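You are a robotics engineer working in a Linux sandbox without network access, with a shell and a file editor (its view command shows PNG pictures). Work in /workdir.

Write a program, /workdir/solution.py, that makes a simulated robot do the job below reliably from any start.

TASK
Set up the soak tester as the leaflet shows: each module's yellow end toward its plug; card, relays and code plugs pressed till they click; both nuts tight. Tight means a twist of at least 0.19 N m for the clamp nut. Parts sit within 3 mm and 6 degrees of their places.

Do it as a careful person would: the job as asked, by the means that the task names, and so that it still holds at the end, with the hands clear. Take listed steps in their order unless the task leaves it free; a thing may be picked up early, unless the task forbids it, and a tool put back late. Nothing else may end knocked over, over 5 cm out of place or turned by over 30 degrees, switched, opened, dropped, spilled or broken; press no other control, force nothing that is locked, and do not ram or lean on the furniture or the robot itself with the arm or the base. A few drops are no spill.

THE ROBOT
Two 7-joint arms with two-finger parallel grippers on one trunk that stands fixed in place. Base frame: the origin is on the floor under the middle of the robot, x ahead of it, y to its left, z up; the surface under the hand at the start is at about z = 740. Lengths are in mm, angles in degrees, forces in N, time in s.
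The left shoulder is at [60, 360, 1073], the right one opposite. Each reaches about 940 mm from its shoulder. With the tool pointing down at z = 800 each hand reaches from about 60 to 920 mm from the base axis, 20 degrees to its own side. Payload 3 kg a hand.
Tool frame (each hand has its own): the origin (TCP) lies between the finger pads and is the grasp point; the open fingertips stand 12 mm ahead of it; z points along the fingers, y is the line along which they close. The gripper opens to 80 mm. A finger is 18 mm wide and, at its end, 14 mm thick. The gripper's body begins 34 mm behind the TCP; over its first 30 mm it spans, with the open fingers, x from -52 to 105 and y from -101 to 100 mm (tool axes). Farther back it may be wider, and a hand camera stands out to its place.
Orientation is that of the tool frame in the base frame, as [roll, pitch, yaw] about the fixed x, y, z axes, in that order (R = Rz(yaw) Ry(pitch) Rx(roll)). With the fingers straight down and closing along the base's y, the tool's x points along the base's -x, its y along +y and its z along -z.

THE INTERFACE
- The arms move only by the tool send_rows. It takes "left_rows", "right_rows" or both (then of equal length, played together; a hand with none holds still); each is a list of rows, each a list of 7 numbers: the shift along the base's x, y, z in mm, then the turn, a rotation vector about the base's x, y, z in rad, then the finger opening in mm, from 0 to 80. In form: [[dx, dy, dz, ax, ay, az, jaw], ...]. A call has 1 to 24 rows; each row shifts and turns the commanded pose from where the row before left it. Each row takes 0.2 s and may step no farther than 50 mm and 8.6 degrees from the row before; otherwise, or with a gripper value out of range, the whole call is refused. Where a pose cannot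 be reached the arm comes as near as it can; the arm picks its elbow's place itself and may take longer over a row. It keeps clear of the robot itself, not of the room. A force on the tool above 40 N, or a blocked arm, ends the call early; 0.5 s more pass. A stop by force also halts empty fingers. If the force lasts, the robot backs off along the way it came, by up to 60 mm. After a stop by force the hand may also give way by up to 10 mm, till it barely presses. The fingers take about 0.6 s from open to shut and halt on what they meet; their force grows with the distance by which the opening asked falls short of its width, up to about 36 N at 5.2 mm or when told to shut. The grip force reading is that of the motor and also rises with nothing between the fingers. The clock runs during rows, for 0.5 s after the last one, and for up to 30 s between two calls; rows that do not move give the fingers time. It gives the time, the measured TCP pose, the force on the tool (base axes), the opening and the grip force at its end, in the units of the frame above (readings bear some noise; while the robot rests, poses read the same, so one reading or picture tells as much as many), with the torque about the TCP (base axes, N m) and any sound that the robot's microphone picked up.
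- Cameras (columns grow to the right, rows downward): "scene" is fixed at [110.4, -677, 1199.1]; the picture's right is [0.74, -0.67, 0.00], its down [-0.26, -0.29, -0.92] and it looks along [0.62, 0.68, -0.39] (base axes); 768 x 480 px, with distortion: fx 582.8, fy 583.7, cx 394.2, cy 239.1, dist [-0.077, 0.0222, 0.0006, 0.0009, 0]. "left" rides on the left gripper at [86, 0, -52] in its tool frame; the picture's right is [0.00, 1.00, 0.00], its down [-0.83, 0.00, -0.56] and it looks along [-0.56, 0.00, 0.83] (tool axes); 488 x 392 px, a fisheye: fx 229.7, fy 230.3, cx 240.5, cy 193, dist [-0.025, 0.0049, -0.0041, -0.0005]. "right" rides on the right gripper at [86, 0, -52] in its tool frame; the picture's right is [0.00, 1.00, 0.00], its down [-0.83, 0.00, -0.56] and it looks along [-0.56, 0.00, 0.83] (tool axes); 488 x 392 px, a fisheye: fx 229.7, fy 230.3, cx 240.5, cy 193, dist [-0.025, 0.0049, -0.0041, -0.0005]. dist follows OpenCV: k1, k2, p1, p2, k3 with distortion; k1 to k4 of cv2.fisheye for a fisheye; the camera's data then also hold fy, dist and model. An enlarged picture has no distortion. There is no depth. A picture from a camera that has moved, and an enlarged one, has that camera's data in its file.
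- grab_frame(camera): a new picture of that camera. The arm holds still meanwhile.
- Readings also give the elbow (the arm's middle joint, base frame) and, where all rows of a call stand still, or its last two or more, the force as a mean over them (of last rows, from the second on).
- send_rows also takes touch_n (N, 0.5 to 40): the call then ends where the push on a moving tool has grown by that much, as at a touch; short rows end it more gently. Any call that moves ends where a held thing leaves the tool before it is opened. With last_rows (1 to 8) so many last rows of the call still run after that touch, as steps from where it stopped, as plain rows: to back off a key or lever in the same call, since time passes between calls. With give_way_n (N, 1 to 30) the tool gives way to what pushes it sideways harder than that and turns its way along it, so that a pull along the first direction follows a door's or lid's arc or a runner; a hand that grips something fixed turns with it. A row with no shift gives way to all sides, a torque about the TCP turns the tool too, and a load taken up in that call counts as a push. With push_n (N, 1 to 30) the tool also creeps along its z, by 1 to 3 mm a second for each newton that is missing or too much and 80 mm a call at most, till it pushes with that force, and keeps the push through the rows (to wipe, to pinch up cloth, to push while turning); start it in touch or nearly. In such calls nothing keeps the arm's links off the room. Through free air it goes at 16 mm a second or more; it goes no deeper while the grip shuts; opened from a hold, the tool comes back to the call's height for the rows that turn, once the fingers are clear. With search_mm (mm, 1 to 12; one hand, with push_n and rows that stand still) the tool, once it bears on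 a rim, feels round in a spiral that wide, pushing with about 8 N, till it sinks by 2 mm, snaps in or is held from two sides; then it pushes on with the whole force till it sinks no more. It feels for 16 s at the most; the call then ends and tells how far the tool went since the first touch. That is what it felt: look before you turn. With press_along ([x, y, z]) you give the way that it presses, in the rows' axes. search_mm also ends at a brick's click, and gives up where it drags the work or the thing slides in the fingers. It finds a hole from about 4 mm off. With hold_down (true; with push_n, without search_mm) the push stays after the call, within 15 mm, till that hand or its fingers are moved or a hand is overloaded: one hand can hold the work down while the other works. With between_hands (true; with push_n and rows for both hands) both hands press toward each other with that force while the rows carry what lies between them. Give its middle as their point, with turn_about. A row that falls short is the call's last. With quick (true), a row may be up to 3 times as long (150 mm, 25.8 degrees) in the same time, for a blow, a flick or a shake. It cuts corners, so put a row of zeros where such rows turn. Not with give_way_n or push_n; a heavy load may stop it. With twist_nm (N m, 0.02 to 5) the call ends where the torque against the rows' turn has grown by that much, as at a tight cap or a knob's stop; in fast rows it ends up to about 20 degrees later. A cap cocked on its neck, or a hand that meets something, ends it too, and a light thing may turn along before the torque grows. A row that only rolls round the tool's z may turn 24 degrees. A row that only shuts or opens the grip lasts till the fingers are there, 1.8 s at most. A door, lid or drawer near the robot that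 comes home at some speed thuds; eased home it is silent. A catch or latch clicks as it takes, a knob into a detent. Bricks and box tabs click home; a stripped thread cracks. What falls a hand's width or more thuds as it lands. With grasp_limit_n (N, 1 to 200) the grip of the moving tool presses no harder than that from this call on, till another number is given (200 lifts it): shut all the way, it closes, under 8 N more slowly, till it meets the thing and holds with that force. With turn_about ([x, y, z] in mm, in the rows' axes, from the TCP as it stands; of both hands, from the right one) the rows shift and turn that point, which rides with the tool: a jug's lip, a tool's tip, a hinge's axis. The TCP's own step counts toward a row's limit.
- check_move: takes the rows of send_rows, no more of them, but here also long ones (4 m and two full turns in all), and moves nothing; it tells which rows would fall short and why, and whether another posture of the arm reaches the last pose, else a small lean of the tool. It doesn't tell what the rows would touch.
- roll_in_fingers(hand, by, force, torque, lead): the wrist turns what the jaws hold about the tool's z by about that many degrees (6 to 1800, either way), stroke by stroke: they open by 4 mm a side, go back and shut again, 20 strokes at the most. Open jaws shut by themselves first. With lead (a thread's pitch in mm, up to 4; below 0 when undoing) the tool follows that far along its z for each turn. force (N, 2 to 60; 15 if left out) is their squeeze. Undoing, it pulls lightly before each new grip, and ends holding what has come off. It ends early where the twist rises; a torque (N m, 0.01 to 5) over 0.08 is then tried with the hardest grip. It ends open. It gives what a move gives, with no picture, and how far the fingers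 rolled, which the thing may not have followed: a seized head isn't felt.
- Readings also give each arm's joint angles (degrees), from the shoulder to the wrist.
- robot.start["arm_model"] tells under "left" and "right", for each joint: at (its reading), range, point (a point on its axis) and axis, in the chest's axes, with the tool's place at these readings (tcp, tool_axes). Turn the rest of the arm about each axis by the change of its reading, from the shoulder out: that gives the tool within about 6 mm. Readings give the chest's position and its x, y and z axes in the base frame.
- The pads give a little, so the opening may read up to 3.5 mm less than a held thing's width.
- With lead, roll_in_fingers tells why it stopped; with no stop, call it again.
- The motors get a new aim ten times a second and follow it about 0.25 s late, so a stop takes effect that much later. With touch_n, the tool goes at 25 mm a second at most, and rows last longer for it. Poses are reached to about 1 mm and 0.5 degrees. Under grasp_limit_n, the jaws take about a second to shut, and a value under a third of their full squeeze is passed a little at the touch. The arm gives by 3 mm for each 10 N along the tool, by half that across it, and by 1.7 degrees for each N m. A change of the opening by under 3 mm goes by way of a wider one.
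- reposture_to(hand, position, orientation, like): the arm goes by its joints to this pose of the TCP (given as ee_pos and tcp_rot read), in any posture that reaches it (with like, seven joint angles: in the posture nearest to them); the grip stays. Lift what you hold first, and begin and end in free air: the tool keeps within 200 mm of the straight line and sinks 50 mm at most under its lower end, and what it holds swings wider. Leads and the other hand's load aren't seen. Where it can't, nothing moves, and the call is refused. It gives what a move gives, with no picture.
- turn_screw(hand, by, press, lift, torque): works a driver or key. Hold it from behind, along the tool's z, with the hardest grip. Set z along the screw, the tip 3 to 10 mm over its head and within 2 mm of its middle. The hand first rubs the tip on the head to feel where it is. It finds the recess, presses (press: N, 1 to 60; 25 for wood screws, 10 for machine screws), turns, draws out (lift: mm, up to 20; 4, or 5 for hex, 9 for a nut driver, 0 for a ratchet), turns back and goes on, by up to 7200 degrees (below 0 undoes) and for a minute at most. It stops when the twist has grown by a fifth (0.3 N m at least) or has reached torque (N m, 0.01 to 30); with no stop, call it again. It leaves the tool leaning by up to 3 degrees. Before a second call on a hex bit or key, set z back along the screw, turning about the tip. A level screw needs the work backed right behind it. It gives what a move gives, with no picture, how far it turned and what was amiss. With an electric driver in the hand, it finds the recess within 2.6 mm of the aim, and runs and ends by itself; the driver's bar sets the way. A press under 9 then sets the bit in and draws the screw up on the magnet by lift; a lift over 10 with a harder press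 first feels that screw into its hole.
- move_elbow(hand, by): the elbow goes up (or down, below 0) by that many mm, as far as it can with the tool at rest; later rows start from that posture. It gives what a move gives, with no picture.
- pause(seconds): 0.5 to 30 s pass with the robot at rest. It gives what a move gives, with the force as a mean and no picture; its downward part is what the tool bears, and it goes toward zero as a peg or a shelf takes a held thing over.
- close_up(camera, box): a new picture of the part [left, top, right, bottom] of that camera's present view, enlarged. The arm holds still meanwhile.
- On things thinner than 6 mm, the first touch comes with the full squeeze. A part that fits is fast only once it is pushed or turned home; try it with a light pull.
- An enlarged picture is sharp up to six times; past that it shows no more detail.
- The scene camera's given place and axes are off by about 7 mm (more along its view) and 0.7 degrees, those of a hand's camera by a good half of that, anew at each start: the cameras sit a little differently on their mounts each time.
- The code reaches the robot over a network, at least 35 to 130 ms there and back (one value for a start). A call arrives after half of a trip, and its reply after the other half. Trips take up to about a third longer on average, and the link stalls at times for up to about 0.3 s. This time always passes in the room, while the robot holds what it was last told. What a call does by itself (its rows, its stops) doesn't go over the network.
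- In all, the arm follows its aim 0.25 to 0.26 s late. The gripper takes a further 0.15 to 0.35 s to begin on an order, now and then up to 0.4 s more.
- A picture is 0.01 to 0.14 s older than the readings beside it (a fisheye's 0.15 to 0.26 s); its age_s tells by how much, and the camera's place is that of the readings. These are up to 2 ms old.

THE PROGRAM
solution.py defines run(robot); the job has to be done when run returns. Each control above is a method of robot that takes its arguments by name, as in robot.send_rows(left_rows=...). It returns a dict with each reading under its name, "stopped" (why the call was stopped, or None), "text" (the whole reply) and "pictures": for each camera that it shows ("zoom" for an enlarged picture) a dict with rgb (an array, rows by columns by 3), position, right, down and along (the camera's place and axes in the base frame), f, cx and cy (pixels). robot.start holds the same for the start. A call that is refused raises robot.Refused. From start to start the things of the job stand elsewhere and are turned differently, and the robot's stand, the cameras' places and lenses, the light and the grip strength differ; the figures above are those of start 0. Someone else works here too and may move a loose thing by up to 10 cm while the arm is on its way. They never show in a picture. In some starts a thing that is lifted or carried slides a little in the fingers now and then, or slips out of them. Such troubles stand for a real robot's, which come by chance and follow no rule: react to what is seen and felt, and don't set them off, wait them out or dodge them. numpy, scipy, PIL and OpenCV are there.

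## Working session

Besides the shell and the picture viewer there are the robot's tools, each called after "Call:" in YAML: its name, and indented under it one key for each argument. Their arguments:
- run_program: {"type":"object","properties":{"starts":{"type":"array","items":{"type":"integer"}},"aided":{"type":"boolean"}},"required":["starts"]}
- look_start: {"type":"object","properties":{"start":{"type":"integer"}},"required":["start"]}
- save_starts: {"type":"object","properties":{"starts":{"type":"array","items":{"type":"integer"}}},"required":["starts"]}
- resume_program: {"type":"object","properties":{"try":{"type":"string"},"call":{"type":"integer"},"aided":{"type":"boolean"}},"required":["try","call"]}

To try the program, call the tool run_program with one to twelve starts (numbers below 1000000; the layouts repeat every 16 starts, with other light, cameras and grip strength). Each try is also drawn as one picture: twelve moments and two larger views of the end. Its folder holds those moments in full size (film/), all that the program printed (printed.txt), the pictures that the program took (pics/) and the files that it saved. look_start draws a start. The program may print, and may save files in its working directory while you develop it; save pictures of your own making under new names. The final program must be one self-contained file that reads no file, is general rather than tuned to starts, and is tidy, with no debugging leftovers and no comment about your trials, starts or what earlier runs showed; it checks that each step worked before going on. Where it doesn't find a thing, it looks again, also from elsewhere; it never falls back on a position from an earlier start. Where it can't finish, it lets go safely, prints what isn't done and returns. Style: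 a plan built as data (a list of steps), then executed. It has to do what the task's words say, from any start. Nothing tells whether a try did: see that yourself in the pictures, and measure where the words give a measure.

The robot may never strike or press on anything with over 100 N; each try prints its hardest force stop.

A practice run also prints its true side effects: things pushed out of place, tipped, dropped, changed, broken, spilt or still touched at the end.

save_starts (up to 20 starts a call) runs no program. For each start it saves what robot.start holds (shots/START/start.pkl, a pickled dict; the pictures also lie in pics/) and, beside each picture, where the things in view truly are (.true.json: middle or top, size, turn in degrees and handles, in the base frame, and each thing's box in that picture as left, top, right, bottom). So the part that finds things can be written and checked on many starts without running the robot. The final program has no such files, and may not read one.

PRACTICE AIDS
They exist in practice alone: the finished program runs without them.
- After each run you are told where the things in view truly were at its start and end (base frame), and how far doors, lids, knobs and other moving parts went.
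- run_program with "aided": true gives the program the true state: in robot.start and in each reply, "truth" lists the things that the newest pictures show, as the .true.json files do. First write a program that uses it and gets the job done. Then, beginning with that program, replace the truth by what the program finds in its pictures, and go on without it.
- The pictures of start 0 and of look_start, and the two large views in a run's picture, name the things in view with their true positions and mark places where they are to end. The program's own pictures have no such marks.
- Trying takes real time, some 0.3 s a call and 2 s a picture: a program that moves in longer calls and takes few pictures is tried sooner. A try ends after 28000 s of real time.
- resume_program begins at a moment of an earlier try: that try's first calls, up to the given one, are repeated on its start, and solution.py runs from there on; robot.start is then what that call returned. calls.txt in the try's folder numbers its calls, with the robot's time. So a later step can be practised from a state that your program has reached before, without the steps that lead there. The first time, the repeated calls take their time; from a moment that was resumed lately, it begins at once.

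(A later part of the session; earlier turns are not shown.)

```bash
cd /workdir; cat src/d_plan.py
```

```text
# ---------------------------------------------------------------- grips, clearance and routes

@dataclass
class Handling:
    """How a kind of part is held and put in.

    tips: heights of the fingertips over its underside, the best first; offsets: shifts of the grip
    along the pads; entry: how far over its seat it first meets its guides; drop: from how far over
    its seat it may be let go.
    """
    tips: tuple
    entry: float
    offsets: tuple = (0,)
    drop: float = 0.0
    clicks: bool = False
    rolls: tuple = (0,)


HANDLING = {SOCKET: Handling((3, 5), 7.2, (0, 6, -6), drop=3.0),
            MODULE: Handling((2.8,), 2.8, (0, 3, -3), drop=0.75),
            CARD: Handling((28,), 6.5, clicks=True),
            RELAY: Handling((6, 10, 14.5), 6.7, (0, 3, -3), clicks=True),
            BAR: Handling((17,), STUD_TOP, (0, 25, -25, 50, -50, 70, -70, 90, -90), rolls=(0, 8, 14, 20, 26, 30)),
            NUT: Handling((4, 8), STUD_TOP - 34),
            **{kind: Handling((4, 8, 12), 6.7, (0, 3, -3), clicks=True) for kind in PLUGS}}


@dataclass
class Grip:
    """The tool's pose in a part's frame, the width between the pads and what speaks against it.

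    A rough grip will do for carrying but not for putting in. A rolled one holds the part by two of
    its edges, and the hand comes and goes at that slant.
    """
    tool: np.ndarray
    width: float
    cost: float
    rough: bool

    def back(self, pose, height):
        """The tool's pose when it is drawn back from a part at this pose."""
        across = pose[:3, :3] @ self.tool[:3, 1]
        way = UP - across * across[2]
        return shift(*way * height / way[2])

    def centred(self, held):
        """The pose in the hand after the pads have squared the part up and brought it to their middle."""
        middle = apply(held, self.tool[:3, 3])
        squaring = np.degrees(np.cross(held[:3, :3] @ self.tool[:3, 1], [0, 1, 0]))
        return shift(middle[0], 0, middle[2]) @ turn(*squaring) @ shift(*-middle) @ held


def grips_of(kind):
    how, grips = HANDLING[kind], []
    yaws = (0, 90, 180, 270)[:{1: 4, 2: 2}.get(len(kind.turns), 1)]
    leans = (0, 4, 8, 12, 16, 20, 25, 30, 35, 40)
    for yaw, lean, tip, offset, roll in product(yaws, {*leans, *(-a for a in leans)}, how.tips, how.offsets,
                                                {*how.rolls, *(-a for a in how.rolls)}):
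        width = kind.size[1 if yaw % 180 == 0 else 0]
        if width > 70 or (kind is BAR and abs(lean) > 8):
            continue
        a = np.radians(abs(lean))
        height = tip + TIP * np.cos(a) + 9 * np.sin(a)
        tool = turn(z=yaw) @ shift(offset, 0, height) @ turn(x=roll) @ tool_pose((0, 0, 0), 0, lean)
        cost = ((lean / 12) ** 2 + (roll / 10) ** 2 + 8 * (tip - how.tips[0]) / (kind.size[2] - tip)
                + 14 * abs(offset) / max(kind.size[:2]))
        rough = bool(roll or abs(offset) > 30 or kind is NUT and lean)
        grips.append(Grip(tool, width + min(abs(roll) / 7, 2.6), cost, rough))
    return sorted(grips, key=lambda grip: grip.cost)


def grips_all_round(kind, pose):
    """Grips from above across any two of a part's faces that stand about upright at this pose."""
    grips, shifts = [], np.array(list(product(np.arange(-9, 9.1, 1.5), np.arange(0, 20, 1.5))))
    pieces = [box for box in kind.solids if box.half.prod() > 0.2 * kind.solids[0].half.prod()]
    pieces += [CARD.box] * (kind is CARD)
    for piece, (across, first, second) in product(pieces, (np.roll(np.eye(3), k, axis=0) for k in range(3))):
        width, centre = 2 * across @ piece.half, piece.pose[:3, 3]
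        if not 6 < width < 70 or abs(pose[2, :3] @ across) > 0.5 or kind is BAR and piece.radius and not across[1]:
            continue
        face = np.array(list(product(np.arange(-29.5, 30), repeat=2))) @ [first, second]
        for side in (-0.5, 0.5):
            face = face[np.min([box.distance(centre + face + side * width * across) for box in kind.solids], 0) < 0.45]
        for sign, angle in product((1, -1), np.radians(range(0, 360, 5))):
            along, axes = first * np.cos(angle) + second * np.sin(angle), shift(*centre)
            axes[:3, :3] = np.c_[np.cross(sign * across, along), sign * across, along]
            if pose[2, :3] @ along > -0.5:
                continue
            spots = face @ axes[:3, [0, 2]]
            touched = (np.abs(spots + shifts[:, None] - [0, 3]) < 9).all(2)
            for (x, z), area, moment in zip(shifts, touched.sum(1), touched @ spots):
                if area >= 24:
                    cost = 400 / min(area, 160) + np.linalg.norm(moment) / area / 2 + (x / 8) ** 2 + abs(centre[1]) / 20
                    grips.append(Grip(axes @ shift(-x, 0, -z), width, cost, True))
    return grips


def skin(box, spacing):
    """Points all over a block's faces."""
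    grids = [np.linspace(-1, 1, int(np.ceil(2 * h / spacing)) + 1) for h in box.half]
    points = np.stack(np.meshgrid(*grids), -1).reshape(-1, 3)
    return apply(box.pose, points[np.abs(points).max(1) > 0.999] * box.half)


def hand_skin():
    """Points on the hand: place when shut, side that they open to, and berth to give."""
    rows = []
    for box in fingers(0):
        points = skin(box, 3.5)
        berth = 0.0 if box.pose[2, 3] > 0 else 0.5
        rows.append(np.c_[points, np.tile([np.sign(box.pose[1, 3]), berth], (len(points), 1))])
    for box in [*PALM, WRIST]:
        points = skin(box, 7)
        points = points[box.distance(points) < 3]
        rows.append(np.c_[points, np.tile([0, 3.0], (len(points), 1))])
    return np.vstack(rows)


HAND = hand_skin()
HAND_CORNERS = np.vstack([np.c_[box.corners(), np.full(8, berth)]
                          for boxes, berth in ((fingers(30), 0.0), (PALM, 3.0)) for box in boxes])
GRIPS = {kind: grips_of(kind) for kind in KINDS}
SKINS = {kind: np.vstack([skin(box, 4) for box in kind.solids]) for kind in KINDS}


def room_round(points, berths, solids, enough):
    """The least clearance between the points and the bench or solids, as far as it is under enough."""
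    least = min(enough, np.min(points[:, 2] - BENCH - berths))
    for box in solids:
        near = (np.abs(points - box.pose[:3, 3]) < np.abs(box.pose[:3, :3]) @ box.half + enough + 3).all(1)
        if near.any():
            least = min(least, np.min(box.distance(points[near]) - berths[near]))
    return least


def room_for_hand(tool, opening, solids, enough=5.0):
    points = apply(tool, HAND[:, :3] + np.outer(HAND[:, 3], [0, opening / 2, 0]))
    near = [box for box in solids if np.linalg.norm(box.pose[:3, 3] - tool[:3, 3]) - np.linalg.norm(box.half) < 200]
    top = max([BENCH] + [box.pose[2, 3] + np.abs(box.pose[2, :3]) @ box.half for box in near])
    low = points[:, 2] < top + enough + 3
    return room_round(points[low], HAND[low, 4], near, enough) if low.any() else enough


def room_to_grip(grip, pose, opening, solids):
    """The least room that the hand has on its way down to a part at this pose."""
    room = np.inf
    for height in (0, 8, 18, 30):
        if room >= 0.5:
            room = min(room, room_for_hand(grip.back(pose, height) @ pose @ grip.tool, opening, solids))
    return room


def room_for_part(kind, pose, solids, enough=5.0):
    points = apply(pose, SKINS[kind])
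    return room_round(points, np.zeros(len(points)), solids, enough)


@dataclass(eq=False)
class Part:
    kind: Kind
    pose: np.ndarray
    seated: bool = False

    @property
    def astray(self):
        """Whether it neither stands on the bench nor sits in its seat."""
        return not self.seated and (tilt_of(self.pose) > 6 or self.pose[2, 3] > BENCH + 9)


@dataclass
class Leg:
    """One carry: the arm takes the part at its start pose with a grip and brings it to the goal.

    The play is by how much wider than the grip the fingers are as they come down. A part that is
    rolled over or towed on the bench passes through the poses of its track.
    """
    cost: float
    arm: Arm
    part: Part
    grip: Grip
    start: np.ndarray
    goal: np.ndarray
    final: bool
    play: float = 9.0
    track: tuple = ()


def stance(arm, kind, grip, pose, solids, at_seat, coming_from=None):
    """The cost of holding a part at a pose with this grip, and the best of the part's like turns.

    A long part should not have to swing far on its way there.
    """
    best = (np.inf, None)
    lift, play = (HANDLING[kind].drop, 4) if at_seat else (0, 7)
    for yaw in kind.turns:
        turned = pose @ turn(z=yaw)
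        tool = turned @ grip.tool
        cost = arm.effort(tool) + (yaw_of(tool @ DOWN) / 80) ** 2
        if coming_from is not None and cost < best[0]:
            cost += ((arm.heading(tool) - arm.heading(coming_from @ grip.tool)) * max(kind.size) / 1e4) ** 2
        if cost < best[0]:
            room = room_to_grip(grip, shift(z=lift) @ turned, grip.width + play, solids)
            if room >= 0.5 and cost + 6 / room - 1.2 < best[0]:
                best = (cost + 6 / room - 1.2, turned)
    return best


def taking_cost(arms, part, solids):
    least = np.inf
    for grip, arm in product(GRIPS[part.kind], arms):
        if grip.cost < least:
            least = min(least, grip.cost + stance(arm, part.kind, grip, part.pose, solids, False)[0])
    return least


def best_leg(arms, part, goal, solids, final, bound):
    """The cheapest carry of a part to a goal, if one costs less than the bound."""
    best = None
    for grip, arm in product(GRIPS[part.kind], arms):
        if grip.cost >= bound:
            break
        if final and grip.rough:
            continue
        if not any(arm.reaches(goal @ turn(z=yaw) @ grip.tool) for yaw in part.kind.turns[:2]):
            continue
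        taking, start = stance(arm, part.kind, grip, part.pose, solids, False)
        if grip.cost + taking < bound:
            putting, end = stance(arm, part.kind, grip, goal, solids, final, start)
            if grip.cost + taking + putting < bound:
                bound = grip.cost + taking + putting
                best = Leg(bound, arm, part, grip, start, end, final)
    return best


def free_spots(kind, solids, near):
    """A few places on the bench in front of the tester with room for the part, the handiest first."""
    spots = []
    for x, y in product(range(-190 if kind is not BAR else -150, -100, 20), range(-180, 181, 20)):
        pose = shift(x, y, BENCH)
        points = apply(pose, SKINS[kind][::5])
        room = min(box.distance(points).min() for box in solids)
        if room > 12:
            spots.append((np.hypot(x - near[0], y - near[1]) / 12 - min(room, 42), pose))
    chosen = []
    for _, pose in sorted(spots, key=lambda spot: spot[0]):
        if len(chosen) < 4 and all(gap(pose, other) > 55 for other in chosen):
            chosen.append(pose)
    return chosen


def turns_lacking(kind, pose):
    """How many quarter turns a part lacks to be upright once it has come to lie."""
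    return round(tilt_of(levelled(kind, pose)) / 90)


def settling(kind, pose):
    """The cost of letting a part go at this slant: the turns that it then still lacks, and how far it
    tips before it lies. The card can only lie flat."""
    up, slant = pose[2, :3], angle_between(pose, levelled(kind, pose))
    if kind is CARD:
        return np.inf if abs(up[0]) < 0.5 else 15 * (1 - abs(up[0]))
    if kind is BAR:
        return np.inf if abs(up[1]) > 0.05 or slant > 22.5 else 70 * turns_lacking(kind, pose) + (slant / 8) ** 2
    _, aside, down = np.argsort(np.abs(up))
    slant /= np.degrees(np.arctan2(kind.size[aside], kind.size[down]))
    return np.inf if slant > 0.55 else 40 * turns_lacking(kind, pose) + 30 * slant ** 2


@cache
def ways_to_lie(kind, axis, lacking):
    """Poses on the bench, turned about one of the part's axes and lacking so many turns at the most,
    and what it costs to let it go in each."""
    angles = range(0, 360, 2 if kind is BAR else 5)
    poses = [turn(x=90 * (axis == 2)) @ turn(*np.eye(3)[axis] * angle) for angle in angles]
    poses = [grounded(kind, shift(*-kind.middle(pose)) @ pose) for pose in poses
             if settling(kind, pose) < np.inf and turns_lacking(kind, pose) <= lacking]
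    return np.reshape(poses, (-1, 4, 4)), np.array([settling(kind, pose) for pose in poses])


def strain(tools):
    """The cost of the hand's lean and nearness to the bench at each of these poses."""
    room = (tools[:, 2, :3] @ HAND_CORNERS[:, :3].T - HAND_CORNERS[:, 3]).min(1) + tools[:, 2, 3] - BENCH
    steepness = -tools[:, 2, 2]
    return np.where((room > 0.8) & (steepness > 0.48), 6 * (1 - steepness) + 3 / np.clip(room, 0.8, 3), np.inf)


def best_way_to_lie(kind, grip, lacking=2):
    """The cost and the pose of the best way to put a part down with this grip."""
    poses, costs = ways_to_lie(kind, int(np.abs(grip.tool[:3, 1]).argmax()), lacking)
    costs = costs + strain(poses @ grip.tool)
    return (costs.min(), poses[costs.argmin()]) if len(costs) else (np.inf, np.eye(4))


def places_to_lie(arm, kind, grip, lying, solids, start):
    """Free places for a part that the hand brings from a start pose and lets go at this slant: the
    best one for each way that it may be turned, the handiest first."""
    places, turned = [], set()
    for x, y, yaw in product((-190, -160, -130, -90, -50), range(-280, 281, 40), range(0, 360, 30)):
        pose = shift(x, y) @ turn(z=yaw) @ lying
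        tool = pose @ grip.tool
        awkward = arm.effort(tool) + arm.effort(shift(z=50) @ tool)
        if awkward < np.inf:
            length, _, _, spin = arm.joints(tool)
            swing = abs(arm.heading(tool) - arm.heading(start)) * max(kind.size) / 1e4
            awkward += abs(length - 590) / 40 + abs(spin + 40) / 60
            places.append((gap(tool, start) / 60 + swing + awkward, yaw, pose))
    for berth in (45, 25, 10):
        for _, yaw, pose in sorted(places, key=lambda place: place[0]):
            points = apply(pose, SKINS[kind][::5])
            if (yaw not in turned and points[:, 0].min() > -235
                    and min(box.distance(points).min() for box in solids) > berth
                    and room_for_hand(shift(z=5) @ pose @ grip.tool, grip.width + 7, solids, 6) > 5):
                turned.add(yaw)
                yield pose


def best_play(part, grip, solids):
    """The most room that the fingers can have on both their sides as they come down round a part,
    and by how much wider than the grip they are opened for it."""
    solids = solids + [box.at(part.pose) for box in part.kind.solids]
    best = (-np.inf, None)
    for play in (8, 6, 4):
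        if best[0] < play / 2 - 0.6:
            best = max(best, (room_to_grip(grip, part.pose, grip.width + play, solids), play))
    return best


def by_foot(kind, grip):
    """Whether a grip is on one of the bar's feet. That will do to roll or tow it, but not to carry it."""
    return kind is BAR and abs(grip.tool[1, 1]) > 0.9


def righting_grips(kind, pose, must_gain=False):
    """The grips on a part that lies so, the cheapest first, each with its cost and the best way to put it down."""
    grips, fewer, options = grips_all_round(kind, pose), turns_lacking(kind, pose) - 1, []
    for grip, taking in zip(grips, strain(pose @ np.reshape([grip.tool for grip in grips], (-1, 4, 4)))):
        if taking < np.inf:
            letting_go, lying = best_way_to_lie(kind, grip, fewer if must_gain or by_foot(kind, grip) else 2)
            options += [(grip.cost + taking + letting_go, grip, lying)] * bool(letting_go < np.inf)
    return sorted(options, key=lambda option: option[0])


@cache
def rolling(start, end):
    """The bar's poses as it is rolled over on the bench, without sliding, from one slant to another."""
    angle, corners = wrap(end - start), np.vstack([box.corners() for box in BAR.solids])
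    poses, n = [grounded(BAR, turn(y=start))], int(abs(angle) / 6) + 1
    for _ in range(n):
        pivot = min(apply(poses[-1], corners), key=lambda corner: corner[2])
        poses.append(grounded(BAR, shift(*pivot) @ turn(y=angle / n) @ shift(*-pivot) @ poses[-1]))
    return inverse(poses[0]) @ poses


def slant_of(bar):
    return round(degrees(atan2(-bar[2, 0], bar[2, 2])))


def rolling_cost(arm, grip, poses, solids):
    """What speaks against rolling the bar through these poses."""
    if len(poses) < 8 or abs(poses[0, 2, 1]) > 0.02 or not arm.reaches(poses[-1] @ grip.tool):
        return np.inf
    points = np.vstack([apply(pose, SKINS[BAR][::7]) for pose in [*poses[2::4], levelled(BAR, poses[-1])]])
    free = (points[:, 0].min() > -230 and points[:, 2].min() < BENCH + 3
            and all(box.distance(points).min() > 6 for box in solids)
            and all(room_for_hand(pose @ grip.tool, grip.width + 5, solids, 1) > 0.5 for pose in poses[::-4]))
    return 2 * np.mean([arm.effort(pose @ grip.tool) for pose in poses]) if free else np.inf


def righting_legs(arms, part, solids, options):
    """Carries that bring a part to a free place and as near to upright as the hand's lean allows."""
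    legs = []
    for (cost, grip, lying), arm in product(options, arms):
        bound, tool = min([leg.cost for leg in legs], default=np.inf), part.pose @ grip.tool
        if cost > bound:
            break
        cost, track = cost + arm.effort(tool), ()
        if cost < bound and by_foot(part.kind, grip):
            track = tuple(poses := part.pose @ rolling(slant_of(part.pose), slant_of(lying)))
            cost, lying = cost + rolling_cost(arm, grip, poses, solids), track[-1]
        if cost < bound and arm.reaches(shift(z=30) @ tool) and room_for_hand(tool, grip.width + 4, solids, 0.6) > 0.5:
            room, play = best_play(part, grip, solids)
            if room >= 0.5:
                legs.append(Leg(cost + 10 / room, arm, part, grip, part.pose, lying, False, play, track))
    for leg in sorted(legs, key=lambda leg: leg.cost):
        places = places_to_lie(leg.arm, part.kind, leg.grip, leg.goal, solids, part.pose @ leg.grip.tool)
        for rank, goal in enumerate([leg.goal] if leg.track else places):
            yield replace(leg, goal=goal, cost=leg.cost + rank / 2)


def towing_legs(arms, part, solids, options):
    """Ways to draw the bar by a foot along the bench, to where it lies freer or nearer."""
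    points, ways = apply(part.pose, SKINS[BAR][::3]), []
    for angle in range(0, 360, 30):
        steps = [apply(turn(z=angle), [length, 0, 0]) for length in range(0, 181, 10)]
        rooms = [min(box.distance(points + step).min() for box in solids) for step in steps]
        ways += sorted((abs(part.pose[0, 3] + step[0] + 110) / 4 + n / 2 - min(rooms[n], 60), *step)
                       for n, step in enumerate(steps) if n > 3 and min(rooms[:n + 1]) > min(rooms[0], 5) - 0.7
                       and (points + step)[:, 0].min() > -215)[:1]
    takings = [(grip.cost + arm.effort(part.pose @ grip.tool) + arm.effort(shift(z=30) @ part.pose @ grip.tool)
                + 5 * (1 + (part.pose @ grip.tool)[2, 2]), arm, grip)
               for (_, grip, _), arm in product(options, arms) if by_foot(BAR, grip)]
    takings = sorted((taking for taking in takings if taking[0] < np.inf), key=lambda taking: taking[0])
    for rank, (_, *step) in enumerate(sorted(ways)[:4]):
        poses = tuple(shift(*np.multiply(step, share)) @ part.pose for share in np.linspace(0, 1, 9))
        for cost, arm, grip in takings[:1500:3]:
            tools = [pose @ grip.tool for pose in poses]
            if (all(arm.effort(tool) < arm.effort(tools[0]) + 2 for tool in tools)
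                    and all(room_for_hand(tool, grip.width + 8, solids, 2) > 1.5 for tool in tools)
                    and best_play(part, grip, solids)[0] > 1.5):
                cost += 70 * turns_lacking(BAR, part.pose) + 10 + rank
                yield Leg(cost, arm, part, grip, part.pose, poses[-1], False, 8, poses)
                break


def flat_card_leg(arms, part, seat, solids):
    """A carry of a fallen card straight to its slot: the hand leans one way here and the other way there."""
    best, bound = None, np.inf
    for grip, yaw, arm in product(grips_all_round(CARD, part.pose), CARD.turns, arms):
        goal = seat @ turn(z=yaw)
        ends = np.array([part.pose, goal]) @ grip.tool
        cost = grip.cost + strain(ends).sum() if grip.width > 55 else np.inf
        if cost < bound:
            cost += sum(arm.effort(shift(z=height) @ tool) / 2 for tool in ends for height in (0, 30))
        if cost < bound:
            rooms = np.array([room_for_hand(tool, grip.width + 8, solids) for tool in ends])
            if rooms.min() >= 0.5 and cost + (3 / rooms).sum() < bound:
                bound = cost + (3 / rooms).sum()
                best = Leg(bound, arm, part, grip, part.pose, goal, True, 8)
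    return best
```

```bash
cd /workdir; sed -n 1,380p src/e_cell.py
```

```text
# ---------------------------------------------------------------- the work

@dataclass
class Step:
    """One item of the plan; its action is the name of a method of the cell."""
    action: str
    name: str
    kind: Kind
    seat: np.ndarray = None


NUT_SEATS = (('left', shift(STUD_X, STUD_Y, 34)), ('right', shift(STUD_X, -STUD_Y, 34)))
PLAN = ([Step('gather', kind.name, kind) for kind in (MODULE, RELAY, *PLUGS, NUT)]
        + [Step('install', f'socket {n}', SOCKET, shift(0, y)) for n, y in enumerate(CHANNELS, 1)]
        + [Step('install', f'module {n}', MODULE, shift(0, y, 8.2)) for n, y in enumerate(CHANNELS, 1)]
        + [Step('install', 'card', CARD, shift(SLOT_X, 0, 2.5))]
        + [Step('install', f'relay {n}', RELAY, shift(RELAY_X, y)) for n, y in enumerate(CHANNELS, 1)]
        + [Step('install', kind.name, kind, shift(PLUG_X, y)) for kind, y in zip(PLUGS, CHANNELS)]
        + [Step('install', 'clamp bar', BAR, shift(STUD_X))]
        + [Step('install', f'{side} nut', NUT, seat) for side, seat in NUT_SEATS]
        + [Step('tighten', f'{side} nut', NUT, seat) for side, seat in NUT_SEATS[::-1]])

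ATTEMPTS, CARRIES = 9, 6
HAND_OVER_COST, FARTHEST_LANE = 14.0, 26.0
SEARCH = ((0, 0), (1.1, 0), (-1.1, 0), (0, 0.9), (0, -0.9), (2.2, 0), (-2.2, 0),
          (1.2, 1.1), (-1.2, -1.1), (1.2, -1.1), (-1.2, 1.1), (3.3, 0), (-3.3, 0))
NUT_LEAD, NUT_TORQUES = 1.25, (0.34, 0.28, 0.24, 0.24)
SURVEYS = (((-100, 130, 226), (-100, 330, 226)),
           ((-60, 50, 200), (-60, 240, 200), (-70, 440, 200)),
           ((-140, 90, 260), (-140, 390, 260)))


@dataclass
class Load:
    """A part in the fingers: its pose in the tool's frame, how well it fitted that, and the opening."""
    leg: Leg
    held: np.ndarray
    share: float
    width: float


def sits(kind, pose, seat):
    """Whether a part at this pose is in its seat."""
    offs = [inverse(seat) @ pose @ turn(z=yaw) for yaw in kind.turns]
    return any(np.hypot(*off[:2, 3]) < 2 and off[2, 3] < 1.3
               and (tilt_of(off) if kind is NUT else np.linalg.norm(turn_of(off))) < 3.5 for off in offs)


class Cell:
    """The two arms and what is known of the things on the bench."""

    def __init__(self, robot):
        self.arms = [Arm(robot, 'left'), Arm(robot, 'right')]
        self.parts, self.holder, self.leaflet = [], [], []
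        self.busy, self.load, self.lost_near = None, None, {}

    def solids(self, without=None):
        return (TESTER + self.holder + self.leaflet
                + [box.at(part.pose) for part in self.parts if part is not without for box in part.kind.solids])

    def by_colour(self, without=None):
        """The blocks of the known things, by the colours that they may show."""
        known = defaultdict(lambda: [Box(box.pose, box.half + 14) for box in self.leaflet])
        known['green'] += [PLATE]
        for colour in ('black', 'steel'):
            known[colour] += TESTER[1:] + self.holder
        for part in self.parts:
            for colour in PAINT[part.kind] if part is not without else ():
                known[colour].append(part.kind.box.at(part.pose))
        return known

    def loose(self, kind):
        return [part for part in self.parts if part.kind is kind and not part.seated]

    def missing(self, kind):
        return (sum(step.kind is kind and step.action == 'install' for step in PLAN)
                - sum(part.kind is kind for part in self.parts))

    def lose(self, part, pose):
        """Forgets a part whose pose is no longer sure, but for where to look for it."""
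        self.parts.remove(part)
        x, y, _ = middle = part.kind.middle(pose)
        self.lost_near[part.kind] = np.array([x, y, 9 if over_plate(middle) else BENCH + 8])

    # ---- moving about

    def park(self, arm):
        place = [PARKING[0], PARKING[1] * arm.side, PARKING[2]]
        goal = inverse(arm.frame) @ tool_pose(place)
        with suppress(OutOfReach):
            arm.move(shift(z=max(0, goal[2, 3] - 90 - arm.aim[2, 3])) @ arm.aim, goal, step=45)
        if arm.contorted(25) or gap(arm.aim, goal) > 10:
            log('  REPOSTURE', arm.name, arm.reading('joint angles').round())  #DBG
            arm.command('reposture_to', hand=arm.name, position=place, orientation=[180, 0, 180], like=list(POSTURE))
            arm.restart()

    def use(self, arm, twist=65):
        """One arm works at a time; the other waits at the side, where a contorted arm is also set right."""
        if self.busy and (self.busy is not arm or arm.contorted(twist)):
            self.park(self.busy)
        self.busy = arm

    def travel(self, arm, goal, jaw=None):
        """Goes up, across and down. A load is carried low, and not along the tester's far edge, behind
        which no hand could fetch it."""
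        load = self.load
        solids = self.solids(load and load.leg.part)
        opening = load.width if load else max(arm.reading('width'), jaw or 0)
        if jaw and room_for_hand(arm.aim, opening, solids) < 4:
            arm.move(shift(z=45) @ arm.aim, step=20)
        start = arm.aim

        def clear(stops, berth):
            return all(room_for_hand(pose, opening, solids, berth + 1) > berth
                       and (not load or room_for_part(load.leg.part.kind, pose @ load.held, solids, 7) > berth)
                       for a, b in zip(stops, stops[1:]) for pose in
                       arm.between(a, b, np.linspace(0, 1, int(max(gap(a, b) / 8, angle_between(a, b) / 4)) + 2)))

        def way(height, lane):
            a, b = (shift(z=max(0, height - pose[2, 3])) @ pose for pose in (start, goal))
            if lane is None:
                return [a, b]
            lengths = np.cumsum([abs(a[0, 3] - lane), abs(b[1, 3] - a[1, 3]), abs(b[0, 3] - lane) + 1e-6])
            corners = arm.between(a, b, lengths[:2] / lengths[2])
            for corner, end in zip(corners, (a, b)):
                corner[:2, 3] = lane, end[1, 3]
            return [a, *corners, b]

        if not load and gap(start, goal) < 150 and clear([start, goal], 6):
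            arm.move(goal, step=25, jaw=jaw)
            return
        lowest, lanes = min(start[2, 3], goal[2, 3]), [None]
        if load and gap(start, goal) > 30:
            lowest = max(lowest, BENCH + 24 + goal[2, 3] - load.leg.part.kind.corners(goal @ load.held)[:, 2].min())
            nearer = min(start[0, 3], goal[0, 3])
            lanes = [None, nearer] if nearer < FARTHEST_LANE else [FARTHEST_LANE]
        berths = (6, 3, 0) if load else (20, 6, 0)
        for berth, height, lane in product(berths, np.arange(min(lowest, 230), 260, 6), lanes):
            stops = way(height, lane)
            if clear(stops, berth):
                break
        else:
            raise Trouble(f'the {arm.name} arm has no clear way')
        stops = [start, *stops, goal]
        arm.move(*(b for a, b in zip(stops, stops[1:]) if gap(a, b) > 0.1 or b is goal),
                 step=25 if load else 40, jaw=jaw)

    # ---- looking

    def prepare(self):
        """Each hand finds the tester and learns its camera's place and its fingers' reach."""
        for arm in self.arms:
            self.park(arm)
        for arm in self.arms:
            self.use(arm)
            for x, y in ((680, 110), (640, 0), (680, 250), (600, 150)):
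                arm.move(tool_pose([x, y * arm.side, 980]))
                arm.gain = bench_gain(arm.picture())
                tester = find_tester(arm.picture())
                if tester is not None:
                    break
            else:
                raise Trouble('the tester is not to be seen')
            arm.work_in(tester)
            for attempt in range(3):
                try:
                    calibrate(arm)
                    gauge_fingers(arm)
                    break
                except SETBACKS:
                    if attempt == 2:
                        raise
                    arm.move(shift(z=60) @ arm.aim, step=20)

    def survey(self, round_number=0, sought=None):
        """Looks the bench over with both hands and notes the upright loose parts anew. Returns the views.

        A part that does not show keeps its place as an obstacle, unless it is of the kind that is sought.
        """
        seen, wide = [], []
        for arm in sorted(self.arms, key=lambda a: a is not self.busy):
            self.use(arm)
            zooms = []
            for x, y, z in SURVEYS[round_number % len(SURVEYS)]:
                self.travel(arm, tool_pose([x, y * arm.side, z]), jaw=80)
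                wide.append(arm.picture())
                zooms += [arm.close_up(prism(rect(middle, y * arm.side, depth, 270), BENCH), 0)
                          for middle, depth in ((-140, 200), (60, 240))]
            seen.append((zooms, wide[-len(zooms) // 2:]))
        self.leaflet = self.leaflet or [box for box in [find_leaflet(wide)] if box]
        before = [part for part in self.parts if not (part.seated or part.astray)]
        self.parts = [part for part in self.parts if part not in before]
        dump('survey', 'bar', [v for zooms, whole in seen for v in zooms + whole], [(p.kind.name, p.pose) for p in before + self.parts])  #DBG
        for kind in KINDS:
            level = BENCH + (6 if kind is CARD else 0)
            solids = [PLATE] + [box.at(part.pose) for part in self.parts for box in part.kind.solids]
            solids += self.holder * (kind is not CARD)
            last_seen = [part.pose for part in before if part.kind is kind]
            found = [f for zooms, whole in seen if self.missing(kind)
                     for f in recognise(zooms + whole * (kind is BAR), kind, level, solids, last_seen)]
            for f in distinct(found, kind)[:self.missing(kind)]:
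                self.parts.append(Part(kind, f.pose))
                if kind is CARD and CARD not in self.lost_near:
                    self.holder = [HOLDER.at(shift(*f.pose[:3, 3]) @ turn(z=yaw_of(f.pose)))]
            for pose in last_seen if kind is not sought else ():
                if self.missing(kind) and all(gap(pose, part.pose) > 12 for part in self.loose(kind)):
                    self.parts.append(Part(kind, pose))
        log('survey', round_number, {k.name: self.missing(k) for k in KINDS if self.missing(k)}, [b.pose[:2, 3] for b in self.leaflet])  #DBG
        return [view for zooms, _ in seen for view in zooms]

    def take_stock(self, kind, round_number):
        """Surveys the bench, and looks closely at whatever may be a lost part of this kind."""
        for part in self.loose(kind):
            if part.astray:
                self.lose(part, part.pose)
        undisturbed = [part.pose for part in self.loose(kind)]
        views = self.survey(round_number, kind)
        near = [self.lost_near[kind]] if kind in self.lost_near else []
        for part in self.loose(kind):
            if near and all(gap(part.pose, pose) > 3 for pose in undisturbed):
                self.review(part)
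        if not self.missing(kind):
            return
        spots = []
        for spot, _ in sorted(odd_patches(views, kind, self.by_colour()),
                              key=lambda patch: patch[1] + sum(np.linalg.norm(patch[0] - p) for p in near) / 80):
            if all(np.linalg.norm(spot - other) > max(kind.size) for other in spots):
                spots.append(spot)
        log('  odd', near, spots[:6])  #DBG
        for spot in spots[:3] + near:
            pose = self.examine(kind, spot) if self.missing(kind) else None
            if pose is not None:
                self.parts.append(Part(kind, pose))

    def look_round(self, point, size):
        """Close views of a spot from four sides, by the hand that gets the farthest round it."""
        solids, best = self.solids(), (np.inf, None, [])
        for arm in self.arms:
            options = []
            for yaw, lean, ahead, back in product(range(-135, 136, 45), (0, 15, 30), (0, 40, 80), (0, 50)):
                tool = tool_pose(point, yaw, lean) @ shift(-ahead, 0, -70 - 0.8 * min(size, 120) - back)
                ray = (tool @ MOUNT)[:3, 3] - point
                ray /= np.linalg.norm(ray)
                if ray[2] > 0.57 and arm.effort(tool) < 1 and room_for_hand(tool, 80, solids, 21) > 20:
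                    options.append((tool, ray, back / 250))
            chosen = sorted(options, key=lambda option: option[1][2] - option[2])[-1:]
            while len(chosen) < min(4, len(options)):
                chosen.append(min(options, key=lambda option: max(option[1] @ c[1] for c in chosen) + option[2]))
            bunching = sum(a[1] @ b[1] for a, b in combinations(chosen, 2)) - 0.1 * (arm is self.busy)
            if len(chosen) == 4 and bunching < best[0]:
                best = (bunching, arm, [option[0] for option in chosen])
        _, arm, tools = best
        views = []
        for tool in sorted(tools, key=lambda tool: arm.joints(tool)[3]):
            self.use(arm)
            with suppress(OutOfReach):
                self.travel(arm, tool, jaw=80)
            views.append(arm.close_up(prism(circle(*point[:2], size + 24), point[2]), 14))
        return views

    def examine(self, kind, point, part=None):
        """The pose of a part that lies anyhow near a point, or None if no new one is there."""
        views, solids = self.look_round(point, max(kind.size)), self.solids(part)
        dump('examine', kind.name, views, (point, [(p.kind.name, p.pose) for p in self.parts if p is not part]))  #DBG
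        pose = locate(views, kind, point, self.by_colour(part), solids) if views else None
        log(' ->', None if pose is None else (kind.middle(pose), pose[2, :3], round(yaw_of(pose))), 'call', CALLS[0])  #DBG
        if pose is None or any(box.distance(kind.middle(pose)[None])[0] < -1 for box in solids):
            return None
        return pose

    def review(self, part):
        """Sees which way up a part lies that may have tumbled."""
        pose = self.examine(part.kind, part.kind.middle(part.pose), part)
        part.pose = part.pose if pose is None else pose

    def viewpoints(self, arm, kind, pose, hover, solids):
        """Two poses over the hover pose from which the part is seen from well apart."""
        corners = kind.corners(pose)
        axes, rays = turn(z=yaw_of(hover @ DOWN)), []
        for ahead, aside, up in product((-20, 10, 40, 70), (0, 50, -50), np.array([35, 70]) + 0.4 * max(kind.size)):
            tool = shift(*apply(axes, [ahead, aside, up])) @ hover
            lens = arm.lens(tool)
            if (arm.reaches(tool) and lens.inside(lens.project(corners), 12).all()
                    and room_for_hand(tool, 80, solids, 16) > 15):
                ray = lens.eye - corners.mean(0)
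                rays.append((tool, ray / np.linalg.norm(ray)))
        if len(rays) < 2:
            return [shift(z=up) @ hover for up in (90, 45)]
        last = (hover @ MOUNT)[:3, 3] - corners.mean(0)
        last /= np.linalg.norm(last)
        a, b = min(combinations(rays, 2), key=lambda p: max(p[0][1] @ p[1][1], p[0][1] @ last, p[1][1] @ last)
                   - 0.05 * max(p[0][1][2], p[1][1][2]))
        return sorted((a[0], b[0]), key=lambda tool: -tool[2, 3])

    def measure(self, views, part, pose, reaches):
        """The pose of a part that lies about, from close views."""
        kind = part.kind
        lean = 0.15 if kind is not CARD and angle_between(part.pose, levelled(kind, part.pose)) < 1.5 else 3
        yaw = 0.01 if kind is NUT and abs(pose[2, 2]) > 0.99 else 15
        spread = (6, 6, 1 if len(views) > 1 else 0.1, lean, lean, yaw)
        found = max((fit(views, kind, pose, spread, reaches[k:], self.solids(part)) for k in range(len(reaches) - 1)),
                    key=lambda found: found.count)
        log('  seen', len(views), (found.pose - pose)[:3, 3], round(found.share, 2), round(found.last_share, 2), 'z', round(found.pose[2, 3], 1))  #DBG
        doubtful = found.share < 0.7 and kind is not BAR and coloured(views[0], kind, found.pose) < 0.15
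        if doubtful or found.share < 0.55 or found.last_share < 0.42:
            dump('miss', kind.name, views, pose)  #DBG
            raise Trouble(f'the {kind.name} is not where it was')
        return found.pose

    def look_in_hand(self, view, part, held, reaches=(4, 2, 1, 0.6, 0.4), pivoting=False):
        """The part's pose in the tool's frame. One view doesn't tell its distance, so it is taken to
        have slid straight up or down, unless it may have turned between the pads too."""
        about = view.tool if part.kind is BAR else view.tool @ held @ part.kind.box.pose
        axes = shift(*about[:3, 3]) @ turn(z=yaw_of(view.tool @ DOWN))
        spread = (1, 0.5, 3, 0.3, 6, 0.7) if pivoting or part.kind is BAR else (0.02, 0.5, 3, 0.3, 0.02, 0.5)
        found = fit([view], part.kind, view.tool @ held, spread, reaches, self.solids(part), axes)
        return replace(found, pose=inverse(view.tool) @ found.pose)

    # ---- choosing the way

    def toward_seat(self, parts, step):
        """The next carry of one of these parts: straight to the seat, or to a spot for a better grip."""
        best, bound = None, np.inf
        parts = [part for part in parts if tilt_of(part.pose) < 30]
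        for part in parts:
            leg = best_leg(self.arms, part, step.seat, self.solids(part), True, bound)
            best, bound = (leg, leg.cost) if leg else (best, bound)
        if not parts or step.kind is CARD or bound < HAND_OVER_COST:
            return best
        for spot in free_spots(step.kind, self.solids(), (-120, step.seat[1, 3] / 2 + 40 * (step.kind is not NUT))):
            second = best_leg(self.arms, Part(step.kind, spot), step.seat, self.solids(), True, bound - HAND_OVER_COST)
            for part in parts if second else ():
                rest = second.cost + HAND_OVER_COST
                leg = best_leg(self.arms, part, spot, self.solids(part), False, 2 * (bound - rest))
                best, bound = (leg, leg.cost / 2 + rest) if leg else (best, bound)
        return best

    def to_front(self, part):
        """The cheapest carry of a part that stands to a free spot in front of the tester."""
        spots = free_spots(part.kind, self.solids(), (-120, part.pose[1, 3])) if tilt_of(part.pose) < 30 else []
        legs = [best_leg(self.arms, part, spot, self.solids(part), False, np.inf) for spot in spots]
        return min(filter(None, legs), key=lambda leg: leg.cost, default=None)

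    def blocked_later(self, part):
        """Whether the parts that go in before this one will make it much harder to get at."""
        steps = [step for step in PLAN if step.action == 'install']
        earlier = steps[:max(n for n, step in enumerate(steps) if step.kind is part.kind)]
        return (taking_cost(self.arms, part, self.solids(part)) + 8
                < taking_cost(self.arms, part, TESTER + self.holder + self.leaflet
                              + [box.at(step.seat) for step in earlier for box in step.kind.solids]))

    def from_lying(self, part, step):
        """The next carry of a part that has fallen over or is hemmed in: the one from which it goes on best."""
        kind, solids, options = part.kind, self.solids(part), {}

        def cost_from_there(leg):
            after = Part(kind, grounded(kind, levelled(kind, leg.goal)))
            face = tuple(after.pose[2, :3].round(2))
            if kind is CARD:
                onward = flat_card_leg(self.arms, after, step.seat, solids)
            elif not after.astray:
                return leg.cost
            else:
                if face not in options:
                    options[face] = righting_grips(kind, after.pose, must_gain=True)
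                onward = next(righting_legs(self.arms, after, solids, options[face]), None)
            return leg.cost + (onward.cost if onward else 100)

        leg = flat_card_leg(self.arms, part, step.seat, solids) if kind is CARD else None
        if leg:
            return leg
        grips = righting_grips(kind, part.pose)
        legs = list(islice(righting_legs(self.arms, part, solids, grips), 16))
        if kind is BAR and not (legs and legs[0].track):
            legs += towing_legs(self.arms, part, solids, grips)
        return min(legs, key=cost_from_there, default=None)

    def choose(self, step):
```

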